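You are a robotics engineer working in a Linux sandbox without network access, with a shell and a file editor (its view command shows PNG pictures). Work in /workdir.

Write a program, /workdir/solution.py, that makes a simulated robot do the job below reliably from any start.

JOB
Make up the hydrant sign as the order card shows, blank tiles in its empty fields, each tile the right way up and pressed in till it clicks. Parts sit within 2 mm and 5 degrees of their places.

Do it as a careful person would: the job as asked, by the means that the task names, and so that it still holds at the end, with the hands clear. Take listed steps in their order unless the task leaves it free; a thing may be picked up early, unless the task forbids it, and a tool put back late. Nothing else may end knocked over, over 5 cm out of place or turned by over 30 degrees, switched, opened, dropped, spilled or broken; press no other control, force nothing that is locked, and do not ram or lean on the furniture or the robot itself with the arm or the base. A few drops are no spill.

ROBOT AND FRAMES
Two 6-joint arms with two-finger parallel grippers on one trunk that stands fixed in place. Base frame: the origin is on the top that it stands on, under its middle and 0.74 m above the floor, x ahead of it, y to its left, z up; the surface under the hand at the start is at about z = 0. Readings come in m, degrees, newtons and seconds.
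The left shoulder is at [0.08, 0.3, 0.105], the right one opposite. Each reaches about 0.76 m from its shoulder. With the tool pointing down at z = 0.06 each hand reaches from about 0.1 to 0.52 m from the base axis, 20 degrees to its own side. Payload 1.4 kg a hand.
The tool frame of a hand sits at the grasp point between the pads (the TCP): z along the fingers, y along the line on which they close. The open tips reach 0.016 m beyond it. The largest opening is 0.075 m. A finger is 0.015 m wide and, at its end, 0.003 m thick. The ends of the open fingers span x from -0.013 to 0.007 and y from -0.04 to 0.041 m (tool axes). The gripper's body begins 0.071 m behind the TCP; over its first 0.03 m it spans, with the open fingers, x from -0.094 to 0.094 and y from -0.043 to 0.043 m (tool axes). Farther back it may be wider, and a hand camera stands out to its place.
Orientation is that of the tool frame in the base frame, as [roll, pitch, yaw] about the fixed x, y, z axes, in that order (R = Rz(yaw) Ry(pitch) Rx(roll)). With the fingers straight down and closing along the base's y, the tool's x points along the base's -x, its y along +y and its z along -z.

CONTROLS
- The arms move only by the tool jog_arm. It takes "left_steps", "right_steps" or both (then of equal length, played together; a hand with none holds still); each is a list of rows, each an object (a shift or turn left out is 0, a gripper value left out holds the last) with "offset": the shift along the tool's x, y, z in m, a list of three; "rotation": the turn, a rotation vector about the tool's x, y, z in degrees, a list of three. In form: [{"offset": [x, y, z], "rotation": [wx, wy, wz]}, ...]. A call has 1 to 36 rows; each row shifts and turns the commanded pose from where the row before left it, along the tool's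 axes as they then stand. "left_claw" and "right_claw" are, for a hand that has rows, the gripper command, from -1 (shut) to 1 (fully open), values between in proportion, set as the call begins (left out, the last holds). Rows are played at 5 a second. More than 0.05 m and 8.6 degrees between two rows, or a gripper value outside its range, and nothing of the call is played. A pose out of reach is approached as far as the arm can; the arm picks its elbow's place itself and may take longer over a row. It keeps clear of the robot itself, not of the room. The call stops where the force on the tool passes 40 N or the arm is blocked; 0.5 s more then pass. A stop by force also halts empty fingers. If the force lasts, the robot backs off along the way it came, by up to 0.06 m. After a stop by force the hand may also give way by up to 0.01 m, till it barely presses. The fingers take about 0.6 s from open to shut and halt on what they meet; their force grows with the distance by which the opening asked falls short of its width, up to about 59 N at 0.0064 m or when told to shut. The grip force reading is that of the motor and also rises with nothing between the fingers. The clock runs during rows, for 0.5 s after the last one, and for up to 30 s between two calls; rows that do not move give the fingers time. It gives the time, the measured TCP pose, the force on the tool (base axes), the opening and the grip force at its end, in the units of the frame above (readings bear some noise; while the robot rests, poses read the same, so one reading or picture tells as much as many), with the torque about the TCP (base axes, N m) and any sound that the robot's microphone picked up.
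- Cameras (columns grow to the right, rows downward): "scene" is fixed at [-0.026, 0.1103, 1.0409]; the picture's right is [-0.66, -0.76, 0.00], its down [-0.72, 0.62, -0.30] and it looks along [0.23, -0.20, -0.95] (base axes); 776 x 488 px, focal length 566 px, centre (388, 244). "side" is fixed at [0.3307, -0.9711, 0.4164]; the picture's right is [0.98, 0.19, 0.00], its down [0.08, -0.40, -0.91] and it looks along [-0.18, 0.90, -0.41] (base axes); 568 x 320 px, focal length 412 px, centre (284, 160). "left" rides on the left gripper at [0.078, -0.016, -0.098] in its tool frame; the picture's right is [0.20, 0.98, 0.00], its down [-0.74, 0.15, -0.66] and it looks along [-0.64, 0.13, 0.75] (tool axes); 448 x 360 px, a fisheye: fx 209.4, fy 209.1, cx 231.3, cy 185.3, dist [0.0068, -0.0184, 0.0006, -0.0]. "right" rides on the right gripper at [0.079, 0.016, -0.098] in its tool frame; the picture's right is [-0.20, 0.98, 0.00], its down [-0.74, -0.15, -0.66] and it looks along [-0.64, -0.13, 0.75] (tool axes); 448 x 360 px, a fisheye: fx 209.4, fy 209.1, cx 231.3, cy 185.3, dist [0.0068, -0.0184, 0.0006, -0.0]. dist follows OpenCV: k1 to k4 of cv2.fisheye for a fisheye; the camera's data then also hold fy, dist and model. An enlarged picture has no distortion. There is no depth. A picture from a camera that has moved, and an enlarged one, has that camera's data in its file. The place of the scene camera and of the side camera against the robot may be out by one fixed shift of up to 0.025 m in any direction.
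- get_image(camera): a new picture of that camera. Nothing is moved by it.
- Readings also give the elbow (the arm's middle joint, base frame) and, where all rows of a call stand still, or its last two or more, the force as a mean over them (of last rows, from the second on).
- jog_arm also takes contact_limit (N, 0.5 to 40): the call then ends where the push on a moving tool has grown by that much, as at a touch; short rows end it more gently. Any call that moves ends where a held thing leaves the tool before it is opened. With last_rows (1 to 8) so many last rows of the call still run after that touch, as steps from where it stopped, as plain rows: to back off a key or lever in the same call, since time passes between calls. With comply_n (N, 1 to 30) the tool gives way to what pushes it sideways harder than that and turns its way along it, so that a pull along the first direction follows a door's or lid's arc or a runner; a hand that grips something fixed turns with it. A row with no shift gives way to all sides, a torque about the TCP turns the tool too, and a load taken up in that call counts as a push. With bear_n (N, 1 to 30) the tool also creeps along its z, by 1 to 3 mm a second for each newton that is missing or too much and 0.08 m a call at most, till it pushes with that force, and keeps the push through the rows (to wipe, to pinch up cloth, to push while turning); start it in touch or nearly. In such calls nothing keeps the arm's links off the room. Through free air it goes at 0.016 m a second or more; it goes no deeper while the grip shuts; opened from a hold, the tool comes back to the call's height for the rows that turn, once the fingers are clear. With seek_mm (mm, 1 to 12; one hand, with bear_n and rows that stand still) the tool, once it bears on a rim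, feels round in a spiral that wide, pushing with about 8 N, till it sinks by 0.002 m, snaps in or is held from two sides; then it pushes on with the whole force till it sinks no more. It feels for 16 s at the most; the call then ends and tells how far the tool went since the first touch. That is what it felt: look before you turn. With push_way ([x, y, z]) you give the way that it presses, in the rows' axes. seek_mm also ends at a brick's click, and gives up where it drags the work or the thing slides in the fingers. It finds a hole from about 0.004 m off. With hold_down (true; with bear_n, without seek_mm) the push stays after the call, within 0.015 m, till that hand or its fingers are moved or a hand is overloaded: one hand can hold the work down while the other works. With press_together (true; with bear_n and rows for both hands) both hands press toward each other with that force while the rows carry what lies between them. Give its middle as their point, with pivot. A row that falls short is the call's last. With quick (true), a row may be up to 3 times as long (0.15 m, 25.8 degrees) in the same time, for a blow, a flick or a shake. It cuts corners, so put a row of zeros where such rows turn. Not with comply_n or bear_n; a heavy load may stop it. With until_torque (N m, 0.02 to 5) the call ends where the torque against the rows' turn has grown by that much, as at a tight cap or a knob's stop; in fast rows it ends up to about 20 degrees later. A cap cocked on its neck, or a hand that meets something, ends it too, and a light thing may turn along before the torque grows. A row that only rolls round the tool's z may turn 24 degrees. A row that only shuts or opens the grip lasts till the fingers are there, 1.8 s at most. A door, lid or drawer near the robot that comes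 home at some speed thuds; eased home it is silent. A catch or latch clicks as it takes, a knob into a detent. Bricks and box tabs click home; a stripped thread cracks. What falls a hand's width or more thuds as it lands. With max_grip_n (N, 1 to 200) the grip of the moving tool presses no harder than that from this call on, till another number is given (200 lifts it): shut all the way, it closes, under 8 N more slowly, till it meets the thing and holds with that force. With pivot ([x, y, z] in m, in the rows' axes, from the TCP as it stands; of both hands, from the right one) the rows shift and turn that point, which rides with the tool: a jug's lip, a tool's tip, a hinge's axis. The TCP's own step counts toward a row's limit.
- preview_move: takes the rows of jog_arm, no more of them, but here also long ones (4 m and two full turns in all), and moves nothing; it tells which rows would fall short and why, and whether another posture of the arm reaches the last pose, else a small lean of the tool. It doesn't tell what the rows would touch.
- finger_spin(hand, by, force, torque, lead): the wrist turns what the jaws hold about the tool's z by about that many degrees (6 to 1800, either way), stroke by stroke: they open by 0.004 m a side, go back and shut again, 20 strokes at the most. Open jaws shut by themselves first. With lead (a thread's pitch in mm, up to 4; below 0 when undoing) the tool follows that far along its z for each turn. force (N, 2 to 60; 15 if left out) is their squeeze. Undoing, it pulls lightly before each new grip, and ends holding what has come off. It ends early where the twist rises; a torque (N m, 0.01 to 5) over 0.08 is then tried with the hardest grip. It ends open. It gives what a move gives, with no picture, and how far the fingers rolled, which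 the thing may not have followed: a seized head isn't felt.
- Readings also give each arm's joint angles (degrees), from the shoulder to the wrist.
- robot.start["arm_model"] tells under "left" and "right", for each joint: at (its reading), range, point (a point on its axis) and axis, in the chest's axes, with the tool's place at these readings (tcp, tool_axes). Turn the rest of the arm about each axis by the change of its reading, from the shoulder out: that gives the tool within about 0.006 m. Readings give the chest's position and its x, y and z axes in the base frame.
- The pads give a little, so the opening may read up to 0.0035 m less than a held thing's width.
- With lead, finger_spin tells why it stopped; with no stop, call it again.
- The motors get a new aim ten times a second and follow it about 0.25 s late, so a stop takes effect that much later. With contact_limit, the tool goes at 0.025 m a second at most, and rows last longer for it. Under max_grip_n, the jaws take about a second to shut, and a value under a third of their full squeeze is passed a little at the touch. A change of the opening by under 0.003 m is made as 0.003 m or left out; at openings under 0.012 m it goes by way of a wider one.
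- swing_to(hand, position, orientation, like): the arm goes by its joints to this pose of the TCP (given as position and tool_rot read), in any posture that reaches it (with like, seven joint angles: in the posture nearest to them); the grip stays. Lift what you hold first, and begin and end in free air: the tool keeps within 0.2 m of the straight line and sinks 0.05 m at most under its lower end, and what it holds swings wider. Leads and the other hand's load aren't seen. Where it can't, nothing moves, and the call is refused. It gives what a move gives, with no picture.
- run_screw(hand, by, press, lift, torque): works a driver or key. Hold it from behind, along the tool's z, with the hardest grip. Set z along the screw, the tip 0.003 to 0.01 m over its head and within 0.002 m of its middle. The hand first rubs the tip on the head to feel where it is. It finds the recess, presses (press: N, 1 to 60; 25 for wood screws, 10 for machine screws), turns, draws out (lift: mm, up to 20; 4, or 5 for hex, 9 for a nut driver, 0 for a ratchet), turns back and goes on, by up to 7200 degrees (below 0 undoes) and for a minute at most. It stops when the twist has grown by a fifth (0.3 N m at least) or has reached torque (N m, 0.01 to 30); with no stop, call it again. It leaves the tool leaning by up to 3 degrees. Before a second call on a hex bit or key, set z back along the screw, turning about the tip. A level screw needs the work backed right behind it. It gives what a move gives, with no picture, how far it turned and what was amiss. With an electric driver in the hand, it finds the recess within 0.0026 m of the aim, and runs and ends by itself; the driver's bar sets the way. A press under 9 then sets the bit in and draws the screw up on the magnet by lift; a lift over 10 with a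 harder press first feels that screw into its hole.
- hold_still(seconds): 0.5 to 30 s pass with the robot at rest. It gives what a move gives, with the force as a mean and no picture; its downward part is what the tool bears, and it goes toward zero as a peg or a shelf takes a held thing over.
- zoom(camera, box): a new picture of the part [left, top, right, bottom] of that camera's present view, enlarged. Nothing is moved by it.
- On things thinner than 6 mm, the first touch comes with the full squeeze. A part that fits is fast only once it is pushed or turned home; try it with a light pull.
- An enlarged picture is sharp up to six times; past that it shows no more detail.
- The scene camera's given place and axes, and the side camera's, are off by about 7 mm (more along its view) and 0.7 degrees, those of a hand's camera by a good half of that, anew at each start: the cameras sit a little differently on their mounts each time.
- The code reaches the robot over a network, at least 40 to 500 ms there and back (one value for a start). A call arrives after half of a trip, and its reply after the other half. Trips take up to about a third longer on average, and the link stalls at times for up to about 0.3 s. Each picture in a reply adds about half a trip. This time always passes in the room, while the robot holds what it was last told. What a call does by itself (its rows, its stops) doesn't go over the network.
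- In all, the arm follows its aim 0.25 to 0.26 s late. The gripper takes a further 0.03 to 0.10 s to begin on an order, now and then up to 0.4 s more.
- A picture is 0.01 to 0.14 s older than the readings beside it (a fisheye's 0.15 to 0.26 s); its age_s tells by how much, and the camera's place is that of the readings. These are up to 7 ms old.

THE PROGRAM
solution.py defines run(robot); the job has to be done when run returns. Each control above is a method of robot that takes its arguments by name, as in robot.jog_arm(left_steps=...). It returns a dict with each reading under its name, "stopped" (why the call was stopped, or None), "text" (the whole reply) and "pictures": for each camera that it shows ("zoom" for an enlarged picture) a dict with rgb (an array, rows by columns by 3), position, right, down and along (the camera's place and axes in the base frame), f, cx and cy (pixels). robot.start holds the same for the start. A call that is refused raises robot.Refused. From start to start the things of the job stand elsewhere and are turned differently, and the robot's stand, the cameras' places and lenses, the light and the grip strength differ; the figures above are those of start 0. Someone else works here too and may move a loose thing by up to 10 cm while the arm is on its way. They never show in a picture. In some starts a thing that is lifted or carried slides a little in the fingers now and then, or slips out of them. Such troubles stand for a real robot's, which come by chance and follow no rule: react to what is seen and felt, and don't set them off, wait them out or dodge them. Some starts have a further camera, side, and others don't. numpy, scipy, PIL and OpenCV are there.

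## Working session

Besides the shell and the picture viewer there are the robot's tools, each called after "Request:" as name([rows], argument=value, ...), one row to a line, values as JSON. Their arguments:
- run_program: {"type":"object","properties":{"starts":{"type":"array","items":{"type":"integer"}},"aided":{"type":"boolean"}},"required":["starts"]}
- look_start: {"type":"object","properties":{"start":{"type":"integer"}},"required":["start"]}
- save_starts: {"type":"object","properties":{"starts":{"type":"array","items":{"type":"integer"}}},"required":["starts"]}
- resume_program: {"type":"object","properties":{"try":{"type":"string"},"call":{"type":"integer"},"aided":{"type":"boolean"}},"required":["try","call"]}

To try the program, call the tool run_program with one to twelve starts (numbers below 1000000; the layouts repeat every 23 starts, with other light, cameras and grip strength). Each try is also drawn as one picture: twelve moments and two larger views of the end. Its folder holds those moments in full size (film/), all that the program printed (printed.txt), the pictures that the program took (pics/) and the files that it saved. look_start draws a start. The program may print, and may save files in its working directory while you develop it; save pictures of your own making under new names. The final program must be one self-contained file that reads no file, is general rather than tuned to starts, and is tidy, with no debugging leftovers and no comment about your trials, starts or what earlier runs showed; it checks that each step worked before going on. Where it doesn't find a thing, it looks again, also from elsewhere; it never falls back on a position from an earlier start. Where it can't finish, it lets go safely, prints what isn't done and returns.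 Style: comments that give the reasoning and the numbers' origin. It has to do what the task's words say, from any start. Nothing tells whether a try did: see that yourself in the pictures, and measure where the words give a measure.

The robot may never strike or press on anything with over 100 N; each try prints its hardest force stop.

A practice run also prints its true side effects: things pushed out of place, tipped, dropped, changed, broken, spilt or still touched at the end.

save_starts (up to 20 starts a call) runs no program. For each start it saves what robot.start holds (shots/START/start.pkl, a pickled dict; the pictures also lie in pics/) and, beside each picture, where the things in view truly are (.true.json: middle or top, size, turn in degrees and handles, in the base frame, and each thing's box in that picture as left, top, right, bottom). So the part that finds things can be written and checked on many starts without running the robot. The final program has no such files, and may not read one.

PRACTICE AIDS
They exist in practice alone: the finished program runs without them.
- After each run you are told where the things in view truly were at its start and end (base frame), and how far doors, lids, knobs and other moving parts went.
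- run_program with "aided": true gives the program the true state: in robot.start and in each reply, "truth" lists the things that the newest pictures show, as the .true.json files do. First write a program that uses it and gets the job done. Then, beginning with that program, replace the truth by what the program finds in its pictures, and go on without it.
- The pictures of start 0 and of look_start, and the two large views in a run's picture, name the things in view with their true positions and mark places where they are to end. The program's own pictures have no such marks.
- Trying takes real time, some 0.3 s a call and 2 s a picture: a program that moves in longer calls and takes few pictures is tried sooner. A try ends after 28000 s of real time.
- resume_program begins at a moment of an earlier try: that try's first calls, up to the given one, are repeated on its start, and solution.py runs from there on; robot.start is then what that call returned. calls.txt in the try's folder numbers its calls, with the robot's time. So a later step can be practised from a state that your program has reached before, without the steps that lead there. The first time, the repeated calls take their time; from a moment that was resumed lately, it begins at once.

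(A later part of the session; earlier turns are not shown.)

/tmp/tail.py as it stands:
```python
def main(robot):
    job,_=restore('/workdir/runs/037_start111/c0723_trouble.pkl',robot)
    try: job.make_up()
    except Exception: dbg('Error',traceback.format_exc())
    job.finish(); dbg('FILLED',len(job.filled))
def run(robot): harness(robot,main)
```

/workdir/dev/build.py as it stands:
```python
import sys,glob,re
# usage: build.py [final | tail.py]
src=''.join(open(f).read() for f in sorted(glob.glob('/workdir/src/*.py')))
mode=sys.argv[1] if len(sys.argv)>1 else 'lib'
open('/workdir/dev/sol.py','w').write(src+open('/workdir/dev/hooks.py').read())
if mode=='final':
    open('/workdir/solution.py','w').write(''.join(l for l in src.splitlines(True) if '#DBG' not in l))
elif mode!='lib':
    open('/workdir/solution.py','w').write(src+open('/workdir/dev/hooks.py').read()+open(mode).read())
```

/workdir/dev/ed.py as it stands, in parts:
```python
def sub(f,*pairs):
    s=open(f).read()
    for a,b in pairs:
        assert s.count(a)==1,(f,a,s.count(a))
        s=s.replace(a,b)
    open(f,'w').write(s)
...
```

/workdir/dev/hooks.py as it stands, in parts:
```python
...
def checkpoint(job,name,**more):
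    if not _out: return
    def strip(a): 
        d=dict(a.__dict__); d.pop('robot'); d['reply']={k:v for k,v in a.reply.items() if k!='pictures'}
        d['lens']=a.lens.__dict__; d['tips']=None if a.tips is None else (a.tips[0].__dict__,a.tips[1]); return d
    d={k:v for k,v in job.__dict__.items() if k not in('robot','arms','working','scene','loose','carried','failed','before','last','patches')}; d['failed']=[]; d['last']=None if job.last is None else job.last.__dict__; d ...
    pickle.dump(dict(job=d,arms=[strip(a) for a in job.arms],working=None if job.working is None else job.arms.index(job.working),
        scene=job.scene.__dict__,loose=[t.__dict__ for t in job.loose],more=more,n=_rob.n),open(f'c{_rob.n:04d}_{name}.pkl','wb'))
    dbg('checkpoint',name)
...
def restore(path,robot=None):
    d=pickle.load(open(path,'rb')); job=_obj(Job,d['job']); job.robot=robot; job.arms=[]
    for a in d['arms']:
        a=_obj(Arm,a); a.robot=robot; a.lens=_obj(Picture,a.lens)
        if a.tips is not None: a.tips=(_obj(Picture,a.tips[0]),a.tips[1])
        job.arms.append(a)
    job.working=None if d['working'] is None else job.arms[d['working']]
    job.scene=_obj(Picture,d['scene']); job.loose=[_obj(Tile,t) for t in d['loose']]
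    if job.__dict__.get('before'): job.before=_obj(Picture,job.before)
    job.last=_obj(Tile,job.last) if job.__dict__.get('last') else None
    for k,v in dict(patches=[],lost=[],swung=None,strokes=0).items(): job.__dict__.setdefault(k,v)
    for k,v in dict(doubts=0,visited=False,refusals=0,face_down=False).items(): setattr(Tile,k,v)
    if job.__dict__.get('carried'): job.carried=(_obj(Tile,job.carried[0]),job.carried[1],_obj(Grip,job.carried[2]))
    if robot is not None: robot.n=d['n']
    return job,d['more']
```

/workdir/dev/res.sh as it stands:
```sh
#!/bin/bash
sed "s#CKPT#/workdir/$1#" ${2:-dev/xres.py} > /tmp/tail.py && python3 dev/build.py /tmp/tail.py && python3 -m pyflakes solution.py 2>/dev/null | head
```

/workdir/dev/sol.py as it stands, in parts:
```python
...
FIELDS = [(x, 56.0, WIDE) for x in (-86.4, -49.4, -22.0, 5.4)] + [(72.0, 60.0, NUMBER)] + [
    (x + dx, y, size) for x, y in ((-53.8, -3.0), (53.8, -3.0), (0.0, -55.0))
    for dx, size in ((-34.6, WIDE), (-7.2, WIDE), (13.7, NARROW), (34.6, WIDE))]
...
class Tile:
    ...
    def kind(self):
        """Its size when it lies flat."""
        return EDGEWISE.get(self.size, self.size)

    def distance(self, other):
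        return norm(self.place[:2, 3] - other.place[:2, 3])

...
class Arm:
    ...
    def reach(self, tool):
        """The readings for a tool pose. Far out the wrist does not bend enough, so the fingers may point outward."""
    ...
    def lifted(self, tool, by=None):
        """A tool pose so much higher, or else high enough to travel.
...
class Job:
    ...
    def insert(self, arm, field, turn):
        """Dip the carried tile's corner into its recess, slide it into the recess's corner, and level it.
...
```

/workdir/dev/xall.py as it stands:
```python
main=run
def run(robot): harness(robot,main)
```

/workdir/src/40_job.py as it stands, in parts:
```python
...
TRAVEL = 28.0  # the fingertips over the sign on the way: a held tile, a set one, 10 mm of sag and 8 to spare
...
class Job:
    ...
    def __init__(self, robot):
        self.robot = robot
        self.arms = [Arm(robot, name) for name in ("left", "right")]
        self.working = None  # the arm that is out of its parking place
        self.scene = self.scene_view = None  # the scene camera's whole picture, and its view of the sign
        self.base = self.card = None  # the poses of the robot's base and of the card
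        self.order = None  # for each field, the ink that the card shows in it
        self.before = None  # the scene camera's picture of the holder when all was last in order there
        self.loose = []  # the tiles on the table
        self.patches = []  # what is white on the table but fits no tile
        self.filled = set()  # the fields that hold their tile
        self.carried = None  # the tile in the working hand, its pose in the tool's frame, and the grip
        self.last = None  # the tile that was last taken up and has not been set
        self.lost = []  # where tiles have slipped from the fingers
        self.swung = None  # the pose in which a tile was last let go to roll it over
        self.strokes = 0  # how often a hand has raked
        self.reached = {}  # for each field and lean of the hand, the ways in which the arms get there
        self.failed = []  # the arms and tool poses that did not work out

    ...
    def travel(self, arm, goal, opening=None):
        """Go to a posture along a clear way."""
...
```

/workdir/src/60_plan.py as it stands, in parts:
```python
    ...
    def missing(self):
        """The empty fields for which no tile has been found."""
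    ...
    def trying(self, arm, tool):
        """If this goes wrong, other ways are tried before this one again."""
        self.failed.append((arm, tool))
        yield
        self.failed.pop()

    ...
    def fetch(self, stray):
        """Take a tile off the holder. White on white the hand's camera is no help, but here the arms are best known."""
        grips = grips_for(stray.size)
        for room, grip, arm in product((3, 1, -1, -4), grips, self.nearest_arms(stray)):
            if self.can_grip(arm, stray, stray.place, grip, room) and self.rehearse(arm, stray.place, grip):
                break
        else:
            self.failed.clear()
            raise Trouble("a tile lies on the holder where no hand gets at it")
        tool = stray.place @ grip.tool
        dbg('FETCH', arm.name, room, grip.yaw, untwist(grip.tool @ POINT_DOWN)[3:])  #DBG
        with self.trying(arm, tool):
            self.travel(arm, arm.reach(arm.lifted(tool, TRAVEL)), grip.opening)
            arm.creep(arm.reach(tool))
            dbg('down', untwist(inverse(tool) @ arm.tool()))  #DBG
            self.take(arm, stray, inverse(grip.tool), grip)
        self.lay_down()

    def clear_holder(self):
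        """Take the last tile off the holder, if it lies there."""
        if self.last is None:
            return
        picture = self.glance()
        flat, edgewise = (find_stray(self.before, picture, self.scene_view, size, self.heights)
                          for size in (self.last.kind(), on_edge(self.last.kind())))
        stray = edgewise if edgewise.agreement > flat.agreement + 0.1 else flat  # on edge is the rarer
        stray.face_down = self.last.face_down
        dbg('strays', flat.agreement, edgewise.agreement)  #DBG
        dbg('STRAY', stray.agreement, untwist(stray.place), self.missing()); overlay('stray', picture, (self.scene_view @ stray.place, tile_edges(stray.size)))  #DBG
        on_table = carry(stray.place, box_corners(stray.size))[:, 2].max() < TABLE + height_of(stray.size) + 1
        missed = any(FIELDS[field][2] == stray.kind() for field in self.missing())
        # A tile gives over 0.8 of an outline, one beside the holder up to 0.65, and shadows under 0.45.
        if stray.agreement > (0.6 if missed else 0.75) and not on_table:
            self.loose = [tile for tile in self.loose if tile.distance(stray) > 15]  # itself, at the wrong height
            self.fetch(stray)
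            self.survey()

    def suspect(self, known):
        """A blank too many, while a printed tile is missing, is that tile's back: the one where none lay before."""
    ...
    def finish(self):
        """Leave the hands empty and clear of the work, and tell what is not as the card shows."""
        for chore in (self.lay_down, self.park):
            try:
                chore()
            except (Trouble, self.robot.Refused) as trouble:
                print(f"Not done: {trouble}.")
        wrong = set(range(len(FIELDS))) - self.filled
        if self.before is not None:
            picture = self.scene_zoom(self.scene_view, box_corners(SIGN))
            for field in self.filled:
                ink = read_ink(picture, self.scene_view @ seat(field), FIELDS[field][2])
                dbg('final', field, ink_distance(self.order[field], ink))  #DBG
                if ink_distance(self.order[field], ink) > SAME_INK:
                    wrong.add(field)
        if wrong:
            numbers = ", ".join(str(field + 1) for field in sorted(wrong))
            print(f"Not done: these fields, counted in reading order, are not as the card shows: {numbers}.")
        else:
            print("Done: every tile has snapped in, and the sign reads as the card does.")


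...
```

```bash
cd /workdir && cat > /tmp/e.py <<'EOF'
import sys; sys.path.insert(0,'dev')
from ed import *
sub('src/60_plan.py',
('''        missed = any(FIELDS[field][2] == stray.kind() for field in self.missing())
        # A tile gives over 0.8 of an outline, one beside the holder up to 0.65, and shadows under 0.45.
        if stray.agreement > (0.6 if missed else 0.75) and not on_table:
            self.loose = [tile for tile in self.loose if tile.distance(stray) > 15]  # itself, at the wrong height
            self.fetch(stray)
''','''        missed = any(FIELDS[field][2] == stray.kind() for field in self.missing())
        others = [tile for tile in self.loose if tile.distance(stray) > 15]  # it may be listed, at the wrong height
        # A tile gives over 0.8 of an outline, one beside the holder up to 0.65, and shadows under 0.45.
        shows = stray.agreement > 0.6 if missed else stray.agreement > 0.75 and others != self.loose
        if shows and not on_table and sum(map(stray.lies_as, self.fetched)) < 3:  # or else it is a trick of the light
            self.loose = others
            self.fetch(stray)
'''),
('''        with self.trying(arm, tool):
            self.travel(arm, arm.reach(arm.lifted(tool, TRAVEL)), grip.opening)
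''','''        self.fetched.append(stray)
        with self.trying(arm, tool):
            self.travel(arm, arm.reach(arm.lifted(tool, TRAVEL)), grip.opening)
'''),
('''        self.failed.clear()
        for tile in self.loose:
            tile.doubts, tile.refusals, tile.visited = 0, 0, False
''','''        self.failed.clear()
        self.fetched.clear()
        for tile in self.loose:
            tile.doubts, tile.refusals, tile.visited = 0, 0, False
'''),
('''        for chore in (self.lay_down, self.park):
            try:
                chore()
            except (Trouble, self.robot.Refused) as trouble:
                print(f"Not done: {trouble}.")
''','''        for chore in (self.lay_down, self.lay_down, self.park, self.park):  # again, in case the move was stopped
            with suppress(Trouble, self.robot.Refused):
                chore()
        if self.carried or self.working:
            print("Not done: a hand could not be emptied and drawn back.")
'''))
sub('src/40_job.py',
('''        self.swung = None  #''','''        self.fetched = []  # the tiles on the holder that a hand has gone for
        self.swung = None  #'''))
sub('dev/hooks.py',("dict(patches=[],lost=[],","dict(fetched=[],patches=[],lost=[],"),
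("'before','last','patches')}","'before','last','patches','fetched')}"))
EOF
python3 /tmp/e.py && bash dev/res.sh runs/037_start111/c0723_trouble.pkl; awk 'length>120 && !/#DBG/' src/*.py
```

```text
(no output)
```

Request:
resume_program(try="037_start111", call=723)

```text
start 111: the program ran to its end; ended at 1357 s after 196 calls; force stops 0; side effects: none; picture: runs/039_start111/film.png
truly, at the start (base frame, m): letter tile middle [0.182, -0.457, 0.005], turned 64.0 degrees; digit tile middle [0.274, 0.101, 0.005], turned -95.0 degrees; digit tile middle [0.372, -0.437, 0.005], turned -28.0 degrees; digit tile middle [0.164, -0.02, 0.005], turned -86.0 degrees; number tile middle [0.402, -0.547, 0.005], turned -102.0 degrees; digit tile middle [0.196, -0.592, 0.005], turned -14.0 degrees; digit tile middle [0.244, -0.031, 0.005], turned -72.0 degrees; comma tile middle [0.096, 0.027, 0.005], turned 158.0 degrees; digit tile middle [0.306, -0.478, 0.005], turned -118.0 degrees; blank tile middle [0.24, -0.41, 0.005], turned -89.0 degrees; blank tile middle [0.393, 0.029, 0.005], turned -65.0 degrees; narrow blank tile middle [0.148, -0.283, 0.005], turned 0.0 degrees; blank tile middle [0.315, -0.032, 0.005], turned -73.0 degrees; blank tile middle [0.419, 0.123, 0.005], turned -98.0 degrees; digit tile middle [0.231, 0.048, 0.005], turned -87.0 degrees; comma tile middle [0.079, -0.476, 0.005], turned 18.0 degrees
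truly, at the end (base frame, m): letter tile middle [0.374, -0.134, 0.017], turned -90.0 degrees; digit tile middle [0.315, -0.131, 0.017], turned -90.0 degrees; digit tile middle [0.374, -0.198, 0.017], turned -90.0 degrees; digit tile middle [0.374, -0.225, 0.017], turned -90.0 degrees; number tile middle [0.378, -0.292, 0.017], turned -90.0 degrees; digit tile middle [0.374, -0.17, 0.017], turned -90.0 degrees; digit tile middle [0.315, -0.159, 0.017], turned -90.0 degrees; comma tile middle [0.263, -0.234, 0.017], turned -90.0 degrees; digit tile middle [0.315, -0.201, 0.017], turned -89.0 degrees; blank tile middle [0.315, -0.239, 0.017], turned -89.0 degrees; blank tile middle [0.315, -0.267, 0.017], turned -90.0 degrees; narrow blank tile middle [0.315, -0.288, 0.017], turned -90.0 degrees; blank tile middle [0.263, -0.185, 0.017], turned -90.0 degrees; blank tile middle [0.315, -0.309, 0.017], turned 90.0 degrees; digit tile middle [0.263, -0.213, 0.017], turned -90.0 degrees; comma tile middle [0.315, -0.18, 0.017], turned -90.0 degrees
Done: every tile has snapped in, and the sign reads as the card does.
```

```bash
cd /workdir && grep -E "PLAN|TROUBLE|STRAY|RAKE|FETCH|refused|OTHER" runs/039_start111/out.txt | cut -c1-200; cp -r src src_039; python3 dev/build.py final; grep -c DBG solution.py; grep -nE "dbg|overlay|checkpoint|keep\(|open\(|pickle|traceback" solution.py; awk 'length>120' solution.py | wc -l; wc -l solution.py; python3 -c "import ast;ast.parse(open('solution.py').read())"
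```

```text
[723 0s] TROUBLE <run_path>.Trouble: no tile for an open field is in reach
[735 1037s] STRAY 0.72 [ -56.95 -116.56   -7.3     0.      0.     71.02] set()
[735 1037s] PLAN left (12.0, 38.0) [ -56.85 -116.62   -7.3    -0.     -0.     71.43] 0 [  0. -25.   0.] [-117.3  -154.41   -7.3     0.      0.     90.  ]
[761 1086s] PLAN right (12.0, 38.0) [-117.36 -156.     -7.3     0.      0.     89.86] 0 [0. 0. 0.] (11, 0)
[795 1155s] PLAN right (25.0, 38.0) [-248.87   74.49   -7.3     0.      0.     24.98] 180 [  0.   0. 180.] (10, 0)
[829 1206s] PLAN right (25.0, 38.0) [189.63 -78.29  -7.3    0.     0.     1.17] 0 [0. 0. 0.] (9, 0)
[861 1260s] PLAN left (25.0, 38.0) [-342.7   100.15   -7.3     0.     -0.    171.95] 180 [  0.   0. 180.] [-273.25   29.12   -7.3     0.      0.     45.  ]
[867 1268s] PLAN left (25.0, 38.0) [-347.     90.93   -7.3     0.      0.    171.13] 180 [  0.   0. 180.] [-273.25   29.12   -7.3     0.      0.     45.  ]
[884 1294s] PLAN right (25.0, 38.0) [-272.79   30.14   -7.3     0.      0.     45.01] 0 [0. 0. 0.] (12, 0)
0
0
2024 solution.py
```

Request:
run_program(starts=[116,117,118,119,120,121])

```text
start 116: the program ran to its end; ended at 1400 s after 946 calls; force stops 0; side effects: none; picture: runs/040_start116/film.png
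truly, at the start (base frame, m): letter tile middle [0.149, -0.446, 0.005], turned -62.0 degrees; digit tile middle [0.273, 0.129, 0.005], turned -54.0 degrees; digit tile middle [0.404, -0.417, 0.005], turned 162.0 degrees; digit tile middle [0.141, -0.085, 0.005], turned -121.0 degrees; number tile middle [0.43, -0.521, 0.005], turned 99.0 degrees; digit tile middle [0.309, -0.534, 0.005], turned 38.0 degrees; digit tile middle [0.326, -0.024, 0.005], turned -97.0 degrees; comma tile middle [0.13, -0.007, 0.005], turned -88.0 degrees; digit tile middle [0.246, -0.425, 0.005], turned -108.0 degrees; blank tile middle [0.314, -0.415, 0.005], turned -66.0 degrees; blank tile middle [0.481, 0.026, 0.005], turned -109.0 degrees; narrow blank tile middle [0.151, -0.289, 0.005], turned 157.0 degrees; blank tile middle [0.213, -0.051, 0.005], turned -68.0 degrees; blank tile middle [0.424, 0.118, 0.005], turned -95.0 degrees; digit tile middle [0.252, 0.018, 0.005], turned -115.0 degrees; comma tile middle [0.145, -0.563, 0.005], turned 37.0 degrees
truly, at the end (base frame, m): letter tile middle [0.374, -0.134, 0.017], turned -90.0 degrees; digit tile middle [0.374, -0.17, 0.017], turned -90.0 degrees; digit tile middle [0.374, -0.198, 0.017], turned -90.0 degrees; digit tile middle [0.374, -0.225, 0.017], turned -90.0 degrees; number tile middle [0.378, -0.292, 0.017], turned -90.0 degrees; digit tile middle [0.315, -0.132, 0.017], turned -90.0 degrees; digit tile middle [0.315, -0.159, 0.017], turned -90.0 degrees; comma tile middle [0.315, -0.18, 0.017], turned -90.0 degrees; digit tile middle [0.315, -0.201, 0.017], turned -90.0 degrees; blank tile middle [0.263, -0.185, 0.017], turned -90.0 degrees; blank tile middle [0.315, -0.309, 0.017], turned 90.0 degrees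; narrow blank tile middle [0.315, -0.288, 0.017], turned 90.0 degrees; blank tile middle [0.315, -0.267, 0.017], turned -90.0 degrees; blank tile middle [0.315, -0.239, 0.017], turned 90.0 degrees; digit tile middle [0.263, -0.213, 0.017], turned -90.0 degrees; comma tile middle [0.263, -0.234, 0.017], turned -89.0 degrees
Done: every tile has snapped in, and the sign reads as the card does.

start 117: the program ran to its end; ended at 1294 s after 803 calls; force stops 0; side effects: none; picture: runs/040_start117/film.png
truly, at the start (base frame, m): letter tile middle [0.129, -0.459, 0.005], turned -84.0 degrees; digit tile middle [0.296, 0.145, 0.005], turned -64.0 degrees; digit tile middle [0.387, -0.442, 0.005], turned -76.0 degrees; digit tile middle [0.176, -0.024, 0.005], turned -104.0 degrees; number tile middle [0.452, -0.378, 0.005], turned -93.0 degrees; digit tile middle [0.341, -0.591, 0.005], turned -156.0 degrees; digit tile middle [0.259, -0.022, 0.005], turned -90.0 degrees; comma tile middle [0.154, 0.034, 0.005], turned -155.0 degrees; digit tile middle [0.395, -0.504, 0.005], turned -112.0 degrees; blank tile middle [0.252, -0.412, 0.005], turned -122.0 degrees; blank tile middle [0.443, -0.036, 0.005], turned -70.0 degrees; narrow blank tile middle [0.172, -0.293, 0.005], turned 14.0 degrees; blank tile middle [0.256, 0.079, 0.005], turned -106.0 degrees; blank tile middle [0.379, 0.105, 0.005], turned -103.0 degrees; digit tile middle [0.349, 0.057, 0.005], turned -95.0 degrees; comma tile middle [0.139, -0.557, 0.005], turned -75.0 degrees
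truly, at the end (base frame, m): letter tile middle [0.374, -0.133, 0.017], turned -90.0 degrees; digit tile middle [0.315, -0.132, 0.017], turned -90.0 degrees; digit tile middle [0.374, -0.198, 0.017], turned -90.0 degrees; digit tile middle [0.374, -0.225, 0.017], turned -90.0 degrees; number tile middle [0.378, -0.292, 0.017], turned -90.0 degrees; digit tile middle [0.374, -0.17, 0.017], turned -90.0 degrees; digit tile middle [0.315, -0.159, 0.017], turned -91.0 degrees; comma tile middle [0.263, -0.234, 0.017], turned -90.0 degrees; digit tile middle [0.315, -0.201, 0.017], turned -90.0 degrees; blank tile middle [0.315, -0.267, 0.017], turned 90.0 degrees; blank tile middle [0.315, -0.239, 0.017], turned -90.0 degrees; narrow blank tile middle [0.315, -0.288, 0.017], turned -89.0 degrees; blank tile middle [0.263, -0.185, 0.017], turned 90.0 degrees; blank tile middle [0.315, -0.309, 0.017], turned 91.0 degrees; digit tile middle [0.263, -0.213, 0.017], turned -90.0 degrees; comma tile middle [0.315, -0.18, 0.017], turned -90.0 degrees
Done: every tile has snapped in, and the sign reads as the card does.

start 118: the program ran to its end; ended at 1347 s after 910 calls; force stops 0; side effects: none; picture: runs/040_start118/film.png
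truly, at the start (base frame, m): letter tile middle [0.238, -0.259, 0.005], turned -117.0 degrees; digit tile middle [0.173, 0.267, 0.005], turned -89.0 degrees; digit tile middle [0.449, -0.203, 0.005], turned -37.0 degrees; digit tile middle [0.19, 0.152, 0.005], turned -111.0 degrees; number tile middle [0.416, -0.308, 0.005], turned -6.0 degrees; digit tile middle [0.396, -0.377, 0.005], turned 51.0 degrees; digit tile middle [0.291, 0.17, 0.005], turned -81.0 degrees; comma tile middle [0.35, 0.309, 0.005], turned -83.0 degrees; digit tile middle [0.327, -0.256, 0.005], turned -88.0 degrees; blank tile middle [0.345, -0.206, 0.005], turned -95.0 degrees; blank tile middle [0.405, 0.228, 0.005], turned -72.0 degrees; narrow blank tile middle [0.15, -0.186, 0.005], turned -166.0 degrees; blank tile middle [0.169, 0.208, 0.005], turned -54.0 degrees; blank tile middle [0.447, 0.163, 0.005], turned -128.0 degrees; digit tile middle [0.318, 0.263, 0.005], turned -105.0 degrees; comma tile middle [0.198, -0.425, 0.005], turned 34.0 degrees
truly, at the end (base frame, m): letter tile middle [0.374, 0.066, 0.017], turned -90.0 degrees; digit tile middle [0.374, 0.03, 0.017], turned -90.0 degrees; digit tile middle [0.374, 0.002, 0.017], turned -90.0 degrees; digit tile middle [0.374, -0.025, 0.017], turned -90.0 degrees; number tile middle [0.378, -0.092, 0.017], turned -90.0 degrees; digit tile middle [0.315, 0.068, 0.017], turned -90.0 degrees; digit tile middle [0.315, 0.041, 0.017], turned -90.0 degrees; comma tile middle [0.315, 0.02, 0.017], turned -90.0 degrees; digit tile middle [0.315, -0.001, 0.017], turned -90.0 degrees; blank tile middle [0.315, -0.067, 0.017], turned 90.0 degrees; blank tile middle [0.315, -0.039, 0.017], turned 90.0 degrees; narrow blank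 tile middle [0.315, -0.088, 0.017], turned -90.0 degrees; blank tile middle [0.263, 0.015, 0.017], turned 90.0 degrees; blank tile middle [0.315, -0.109, 0.017], turned 90.0 degrees; digit tile middle [0.263, -0.013, 0.017], turned -90.0 degrees; comma tile middle [0.263, -0.034, 0.017], turned -90.0 degrees
Done: every tile has snapped in, and the sign reads as the card does.

start 119: the program ran to its end; ended at 1226 s after 802 calls; force stops 0; side effects: none; picture: runs/040_start119/film.png
truly, at the start (base frame, m): letter tile middle [0.227, -0.325, 0.005], turned -113.0 degrees; digit tile middle [0.238, 0.236, 0.005], turned -73.0 degrees; digit tile middle [0.359, -0.257, 0.005], turned -70.0 degrees; digit tile middle [0.173, 0.08, 0.005], turned -81.0 degrees; number tile middle [0.447, -0.415, 0.005], turned -67.0 degrees; digit tile middle [0.315, -0.415, 0.005], turned -118.0 degrees; digit tile middle [0.276, 0.126, 0.005], turned -84.0 degrees; comma tile middle [0.298, 0.266, 0.005], turned -99.0 degrees; digit tile middle [0.414, -0.347, 0.005], turned -130.0 degrees; blank tile middle [0.146, -0.16, 0.005], turned 65.0 degrees; blank tile middle [0.456, 0.198, 0.005], turned -115.0 degrees; narrow blank tile middle [0.29, -0.299, 0.005], turned -135.0 degrees; blank tile middle [0.245, 0.17, 0.005], turned -90.0 degrees; blank tile middle [0.379, 0.255, 0.005], turned -91.0 degrees; digit tile middle [0.38, 0.18, 0.005], turned -100.0 degrees; comma tile middle [0.305, -0.499, 0.005], turned 62.0 degrees
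truly, at the end (base frame, m): letter tile middle [0.374, 0.016, 0.017], turned -91.0 degrees; digit tile middle [0.374, -0.02, 0.017], turned -90.0 degrees; digit tile middle [0.374, -0.048, 0.017], turned -90.0 degrees; digit tile middle [0.374, -0.075, 0.017], turned -90.0 degrees; number tile middle [0.378, -0.142, 0.017], turned -90.0 degrees; digit tile middle [0.315, 0.018, 0.017], turned -90.0 degrees; digit tile middle [0.315, -0.009, 0.017], turned -90.0 degrees; comma tile middle [0.315, -0.03, 0.017], turned -90.0 degrees; digit tile middle [0.315, -0.051, 0.017], turned -90.0 degrees; blank tile middle [0.315, -0.117, 0.017], turned 90.0 degrees; blank tile middle [0.315, -0.159, 0.017], turned 90.0 degrees; narrow blank tile middle [0.315, -0.138, 0.017], turned 90.0 degrees; blank tile middle [0.315, -0.089, 0.017], turned -90.0 degrees; blank tile middle [0.263, -0.035, 0.017], turned -90.0 degrees; digit tile middle [0.263, -0.063, 0.017], turned -90.0 degrees; comma tile middle [0.263, -0.084, 0.017], turned -90.0 degrees
Done: every tile has snapped in, and the sign reads as the card does.

start 120: the program ran to its end; ended at 1409 s after 1140 calls; force stops 0; side effects: none; picture: runs/040_start120/film.png
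truly, at the start (base frame, m): letter tile middle [0.087, -0.141, 0.005], turned 157.0 degrees; digit tile middle [0.302, 0.272, 0.005], turned -104.0 degrees; digit tile middle [0.421, -0.223, 0.005], turned -50.0 degrees; digit tile middle [0.19, 0.164, 0.005], turned -76.0 degrees; number tile middle [0.435, -0.289, 0.005], turned -163.0 degrees; digit tile middle [0.399, -0.394, 0.005], turned 31.0 degrees; digit tile middle [0.325, 0.173, 0.005], turned -88.0 degrees; comma tile middle [0.117, 0.365, 0.005], turned 139.0 degrees; digit tile middle [0.303, -0.31, 0.005], turned -113.0 degrees; blank tile middle [0.278, -0.238, 0.005], turned -128.0 degrees; blank tile middle [0.456, 0.22, 0.005], turned -71.0 degrees; narrow blank tile middle [0.188, -0.236, 0.005], turned -12.0 degrees; blank tile middle [0.142, 0.219, 0.005], turned -103.0 degrees; blank tile middle [0.281, 0.325, 0.005], turned -92.0 degrees; digit tile middle [0.385, 0.252, 0.005], turned -109.0 degrees; comma tile middle [0.301, -0.374, 0.005], turned -156.0 degrees
truly, at the end (base frame, m): letter tile middle [0.374, 0.067, 0.017], turned -90.0 degrees; digit tile middle [0.374, 0.03, 0.017], turned -90.0 degrees; digit tile middle [0.374, 0.002, 0.017], turned -90.0 degrees; digit tile middle [0.374, -0.025, 0.017], turned -90.0 degrees; number tile middle [0.378, -0.092, 0.017], turned -90.0 degrees; digit tile middle [0.315, 0.069, 0.017], turned -90.0 degrees; digit tile middle [0.315, 0.041, 0.017], turned -90.0 degrees; comma tile middle [0.117, 0.365, 0.005], turned 139.0 degrees; digit tile middle [0.315, -0.001, 0.017], turned -90.0 degrees; blank tile middle [0.315, -0.067, 0.017], turned -90.0 degrees; blank tile middle [0.315, -0.039, 0.017], turned -90.0 degrees; narrow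 blank tile middle [0.315, -0.088, 0.017], turned 90.0 degrees; blank tile middle [0.315, -0.109, 0.017], turned 90.0 degrees; blank tile middle [0.281, 0.325, 0.005], turned -92.0 degrees; digit tile middle [0.385, 0.252, 0.005], turned -109.0 degrees; comma tile middle [0.315, 0.02, 0.017], turned -90.0 degrees
Stopped: no tile for an open field is in reach.
Not done: these fields, counted in reading order, are not as the card shows: 14, 15, 16, 17.

start 121: the program ran to its end; ended at 1404 s after 930 calls; force stops 0; side effects: none; picture: runs/040_start121/film.png
truly, at the start (base frame, m): letter tile middle [0.146, -0.247, 0.005], turned 120.0 degrees; digit tile middle [0.325, 0.236, 0.005], turned -83.0 degrees; digit tile middle [0.372, -0.316, 0.005], turned -84.0 degrees; digit tile middle [0.168, 0.054, 0.005], turned -90.0 degrees; number tile middle [0.506, -0.307, 0.005], turned 143.0 degrees; digit tile middle [0.232, -0.286, 0.005], turned -58.0 degrees; digit tile middle [0.227, 0.115, 0.005], turned -97.0 degrees; comma tile middle [0.165, 0.25, 0.005], turned -96.0 degrees; digit tile middle [0.328, -0.364, 0.005], turned -98.0 degrees; blank tile middle [0.297, -0.256, 0.005], turned 167.0 degrees; blank tile middle [0.402, 0.183, 0.005], turned -80.0 degrees; narrow blank tile middle [0.234, -0.236, 0.005], turned -83.0 degrees; blank tile middle [0.187, 0.204, 0.005], turned -121.0 degrees; blank tile middle [0.428, 0.267, 0.005], turned -113.0 degrees; digit tile middle [0.316, 0.168, 0.005], turned -77.0 degrees; comma tile middle [0.258, -0.359, 0.005], turned 105.0 degrees
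truly, at the end (base frame, m): letter tile middle [0.374, 0.016, 0.017], turned -90.0 degrees; digit tile middle [0.315, 0.019, 0.017], turned -90.0 degrees; digit tile middle [0.374, -0.048, 0.017], turned -90.0 degrees; digit tile middle [0.374, -0.075, 0.017], turned -90.0 degrees; number tile middle [0.378, -0.142, 0.017], turned -90.0 degrees; digit tile middle [0.374, -0.021, 0.017], turned -90.0 degrees; digit tile middle [0.315, -0.009, 0.017], turned -90.0 degrees; comma tile middle [0.263, -0.084, 0.017], turned -90.0 degrees; digit tile middle [0.315, -0.051, 0.017], turned -90.0 degrees; blank tile middle [0.315, -0.117, 0.017], turned -90.0 degrees; blank tile middle [0.263, -0.035, 0.017], turned 90.0 degrees; narrow blank tile middle [0.315, -0.138, 0.017], turned -90.0 degrees; blank tile middle [0.315, -0.089, 0.017], turned 90.0 degrees; blank tile middle [0.315, -0.159, 0.017], turned 90.0 degrees; digit tile middle [0.263, -0.063, 0.017], turned -90.0 degrees; comma tile middle [0.315, -0.03, 0.017], turned -90.0 degrees
Done: every tile has snapped in, and the sign reads as the card does.
```

View /workdir/runs/040_start120/film.png

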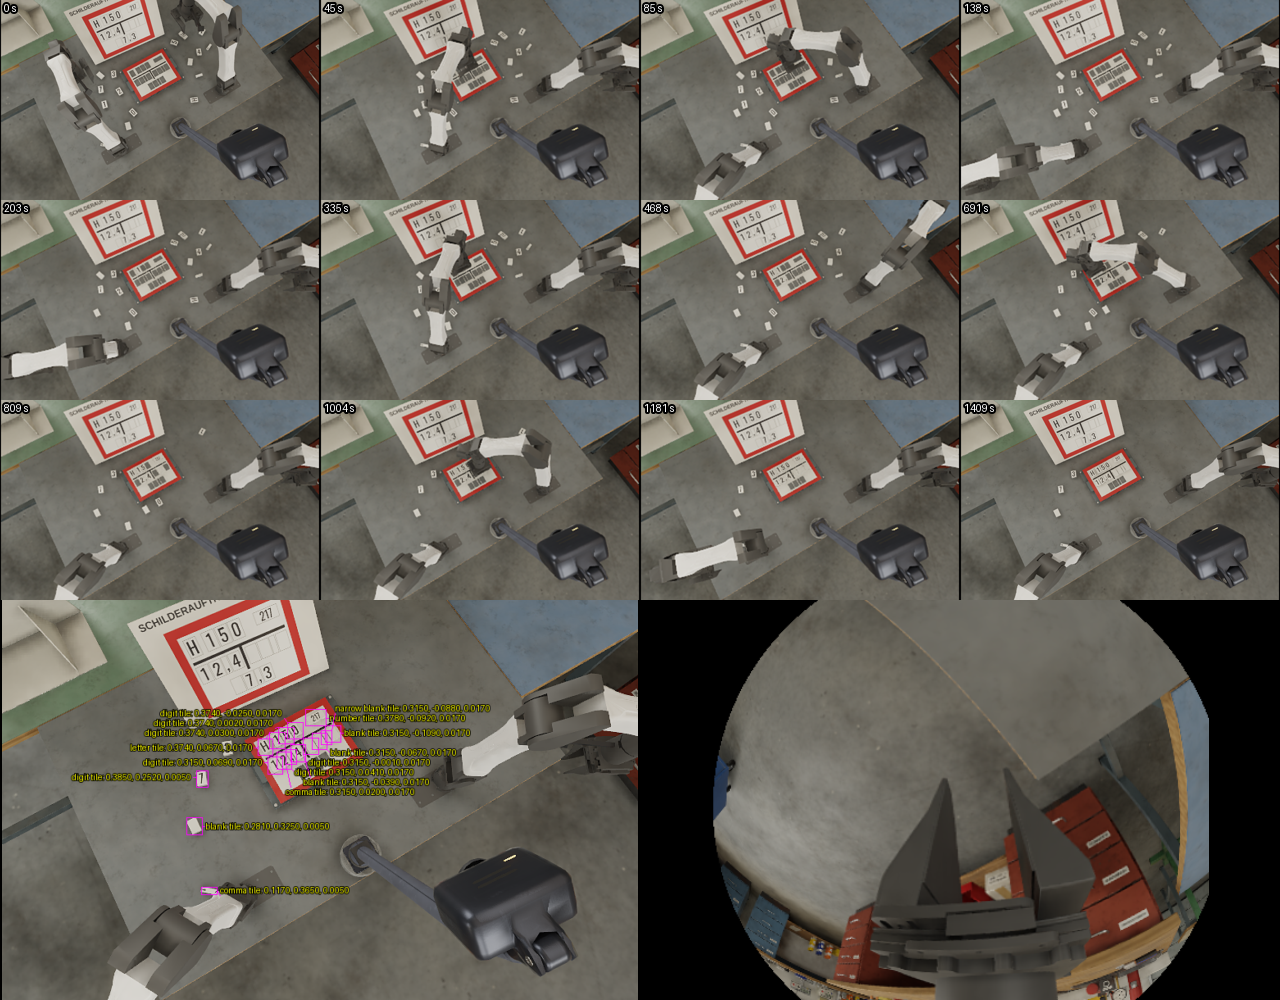

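```bash
cd /workdir && ls runs/040_start120; ls runs/040_start120/pics | wc -l; ls runs/040_start120/film; awk '{print $2,$3,$4}' runs/040_start120/calls.txt | head -3; tail -150 runs/040_start120/calls.txt | cut -c1-110 | head -120
```

```text
calls.txt
film
film.png
pics
printed.txt
solution.py
578
00_0s.png
01_45s.png
02_85s.png
03_138s.png
04_203s.png
05_335s.png
06_468s.png
07_691s.png
08_809s.png
09_1004s.png
10_1181s.png
11_1409s.png
1.1 s swing_to
2.7 s swing_to
4.0 s swing_to
991 1315.0 s zoom
992 1316.1 s zoom
993 1316.9 s zoom
994 1318.0 s zoom
995 1318.3 s zoom
996 1319.0 s zoom
997 1320.7 s swing_to
998 1322.5 s jog_arm
999 1323.3 s swing_to
1000 1324.2 s jog_arm
1001 1324.2 s zoom
1002 1327.3 s jog_arm
1003 1328.1 s swing_to
1004 1328.9 s jog_arm
1005 1329.0 s zoom
1006 1332.0 s preview_move
1007 1332.2 s preview_move
1008 1332.3 s preview_move
1009 1332.5 s preview_move
1010 1332.7 s preview_move
1011 1332.9 s preview_move
1012 1333.0 s preview_move
1013 1333.2 s preview_move
1014 1333.3 s preview_move
1015 1333.5 s preview_move
1016 1333.6 s preview_move
1017 1333.8 s preview_move
1018 1334.0 s preview_move
1019 1334.1 s preview_move
1020 1334.3 s preview_move
1021 1334.4 s preview_move
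1022 1334.6 s preview_move
1023 1334.7 s preview_move
1024 1334.8 s preview_move
1025 1335.0 s preview_move
1026 1335.3 s preview_move
1027 1336.2 s preview_move
1028 1336.5 s preview_move
1029 1336.8 s preview_move
1030 1337.0 s preview_move
1031 1337.3 s preview_move
1032 1337.5 s preview_move
1033 1337.8 s preview_move
1034 1338.1 s preview_move
1035 1338.4 s preview_move
1036 1338.7 s preview_move
1037 1339.0 s preview_move
1038 1339.3 s preview_move
1039 1339.6 s preview_move
1040 1340.0 s preview_move
1041 1340.3 s preview_move
1042 1340.6 s preview_move
1043 1341.0 s preview_move
1044 1341.3 s preview_move
1045 1341.7 s preview_move
1046 1342.0 s preview_move
1047 1343.9 s jog_arm
1048 1344.7 s swing_to
1049 1346.1 s swing_to
1050 1346.2 s zoom
1051 1346.5 s zoom
1052 1347.2 s zoom
1053 1348.2 s zoom
1054 1349.1 s zoom
1055 1350.2 s zoom
1056 1350.5 s zoom
1057 1351.2 s zoom
1058 1353.0 s swing_to
1059 1354.8 s jog_arm
1060 1355.6 s swing_to
1061 1356.4 s jog_arm
1062 1356.5 s zoom
1063 1359.6 s jog_arm
1064 1360.4 s swing_to
1065 1361.2 s jog_arm
1066 1361.3 s zoom
1067 1363.1 s preview_move
1068 1363.8 s preview_move
1069 1364.6 s preview_move
1070 1365.5 s preview_move
1071 1366.3 s preview_move
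1072 1367.6 s preview_move
1073 1368.9 s preview_move
1074 1370.3 s preview_move
1075 1371.6 s preview_move
1076 1374.9 s jog_arm
1077 1375.7 s swing_to
1078 1377.1 s swing_to
1079 1377.2 s zoom
1080 1377.6 s zoom
1081 1378.2 s zoom
1082 1379.2 s zoom
1083 1380.1 s zoom
1084 1381.1 s zoom
1085 1381.5 s zoom
1086 1382.1 s zoom
1087 1383.9 s swing_to
1088 1385.7 s jog_arm
1089 1386.5 s swing_to
1090 1387.3 s jog_arm
1091 1387.4 s zoom
1092 1390.5 s jog_arm
1093 1391.3 s swing_to
1094 1392.1 s jog_arm
1095 1392.2 s zoom
1096 1395.2 s preview_move
1097 1395.4 s preview_move
1098 1395.5 s preview_move
1099 1395.7 s preview_move
1100 1395.8 s preview_move
1101 1396.0 s preview_move
1102 1396.2 s preview_move
1103 1396.3 s preview_move
1104 1396.5 s preview_move
1105 1396.7 s preview_move
1106 1396.8 s preview_move
1107 1397.0 s preview_move
1108 1397.2 s preview_move
1109 1397.3 s preview_move
1110 1397.5 s preview_move
```

```bash
cd /workdir && ls -d runs/*_start{5,28,51,74,97,120} 2>/dev/null; for d in $(ls -d runs/*_start{5,28,51,74,97} 2>/dev/null); do echo == $d; grep -E "RAKE|raked|FILLED|TROUBLE" $d/out.txt | cut -c1-170 | tail -12; done; python3 dev/build.py dev/xall.py
```

```text
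runs/017_start5
runs/022_start28
runs/027_start5
runs/028_start51
runs/029_start51
runs/030_start51
runs/031_start51
runs/040_start120
== runs/017_start5
[119 199s] TROUBLE a tile does not go into its recess
[160 270s] TROUBLE the hand's camera does not make out the sign
[182 318s] TROUBLE the left arm fell short on its way
[213 367s] TROUBLE a tile has shifted in the fingers
[246 424s] TROUBLE a tile has shifted in the fingers
[279 481s] TROUBLE a tile has shifted in the fingers
[298 507s] FILLED 0
== runs/022_start28
== runs/027_start5
[181 322s] TROUBLE a tile has slipped from the fingers
[302 563s] TROUBLE a tile has slipped from the fingers
[387 730s] TROUBLE a tile has slipped from the fingers
[533 980s] TROUBLE a tile has slipped from the fingers
[617 1145s] TROUBLE a tile has slipped from the fingers
== runs/028_start51
[1590 1651s] FILLED 13
== runs/029_start51
== runs/030_start51
== runs/031_start51
[665 1003s] TROUBLE no tile for an open field is in reach
[682 1020s] RAKE left (12.0, 38.0) [-385.21 -205.78  -16.3 ] [-0.94  0.34  0.  ] 4.5 45 30
[687 1034s] raked [ 6.3   2.03 -0.92 -0.17  0.82  0.11] [ 1.8  -0.22  1.  ]
[688 1035s] TROUBLE no tile for an open field is in reach
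[890 1332s] FILLED 17
```

Request:
run_program(starts=[120])

```text
start 120: the program ran to its end; ended at 1303 s after 1060 calls; force stops 0; side effects: none; picture: runs/041_start120/film.png
truly, at the start (base frame, m): letter tile middle [0.087, -0.141, 0.005], turned 157.0 degrees; digit tile middle [0.302, 0.272, 0.005], turned -104.0 degrees; digit tile middle [0.421, -0.223, 0.005], turned -50.0 degrees; digit tile middle [0.19, 0.164, 0.005], turned -76.0 degrees; number tile middle [0.435, -0.289, 0.005], turned -163.0 degrees; digit tile middle [0.399, -0.394, 0.005], turned 31.0 degrees; digit tile middle [0.325, 0.173, 0.005], turned -88.0 degrees; comma tile middle [0.117, 0.365, 0.005], turned 139.0 degrees; digit tile middle [0.303, -0.31, 0.005], turned -113.0 degrees; blank tile middle [0.278, -0.238, 0.005], turned -128.0 degrees; blank tile middle [0.456, 0.22, 0.005], turned -71.0 degrees; narrow blank tile middle [0.188, -0.236, 0.005], turned -12.0 degrees; blank tile middle [0.142, 0.219, 0.005], turned -103.0 degrees; blank tile middle [0.281, 0.325, 0.005], turned -92.0 degrees; digit tile middle [0.385, 0.252, 0.005], turned -109.0 degrees; comma tile middle [0.301, -0.374, 0.005], turned -156.0 degrees
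truly, at the end (base frame, m): letter tile middle [0.374, 0.067, 0.017], turned -90.0 degrees; digit tile middle [0.374, 0.03, 0.017], turned -90.0 degrees; digit tile middle [0.374, 0.002, 0.017], turned -90.0 degrees; digit tile middle [0.374, -0.025, 0.017], turned -90.0 degrees; number tile middle [0.378, -0.092, 0.017], turned -90.0 degrees; digit tile middle [0.315, 0.069, 0.017], turned -90.0 degrees; digit tile middle [0.315, 0.041, 0.017], turned -91.0 degrees; comma tile middle [0.117, 0.365, 0.005], turned 139.0 degrees; digit tile middle [0.315, -0.001, 0.017], turned -90.0 degrees; blank tile middle [0.315, -0.067, 0.017], turned -90.0 degrees; blank tile middle [0.315, -0.039, 0.017], turned -90.0 degrees; narrow blank tile middle [0.315, -0.088, 0.017], turned 90.0 degrees; blank tile middle [0.315, -0.109, 0.017], turned 90.0 degrees; blank tile middle [0.281, 0.325, 0.005], turned -92.0 degrees; digit tile middle [0.385, 0.252, 0.005], turned -109.0 degrees; comma tile middle [0.315, 0.02, 0.017], turned -90.0 degrees
Stopped: no tile for an open field is in reach.
Not done: these fields, counted in reading order, are not as the card shows: 14, 15, 16, 17.
```

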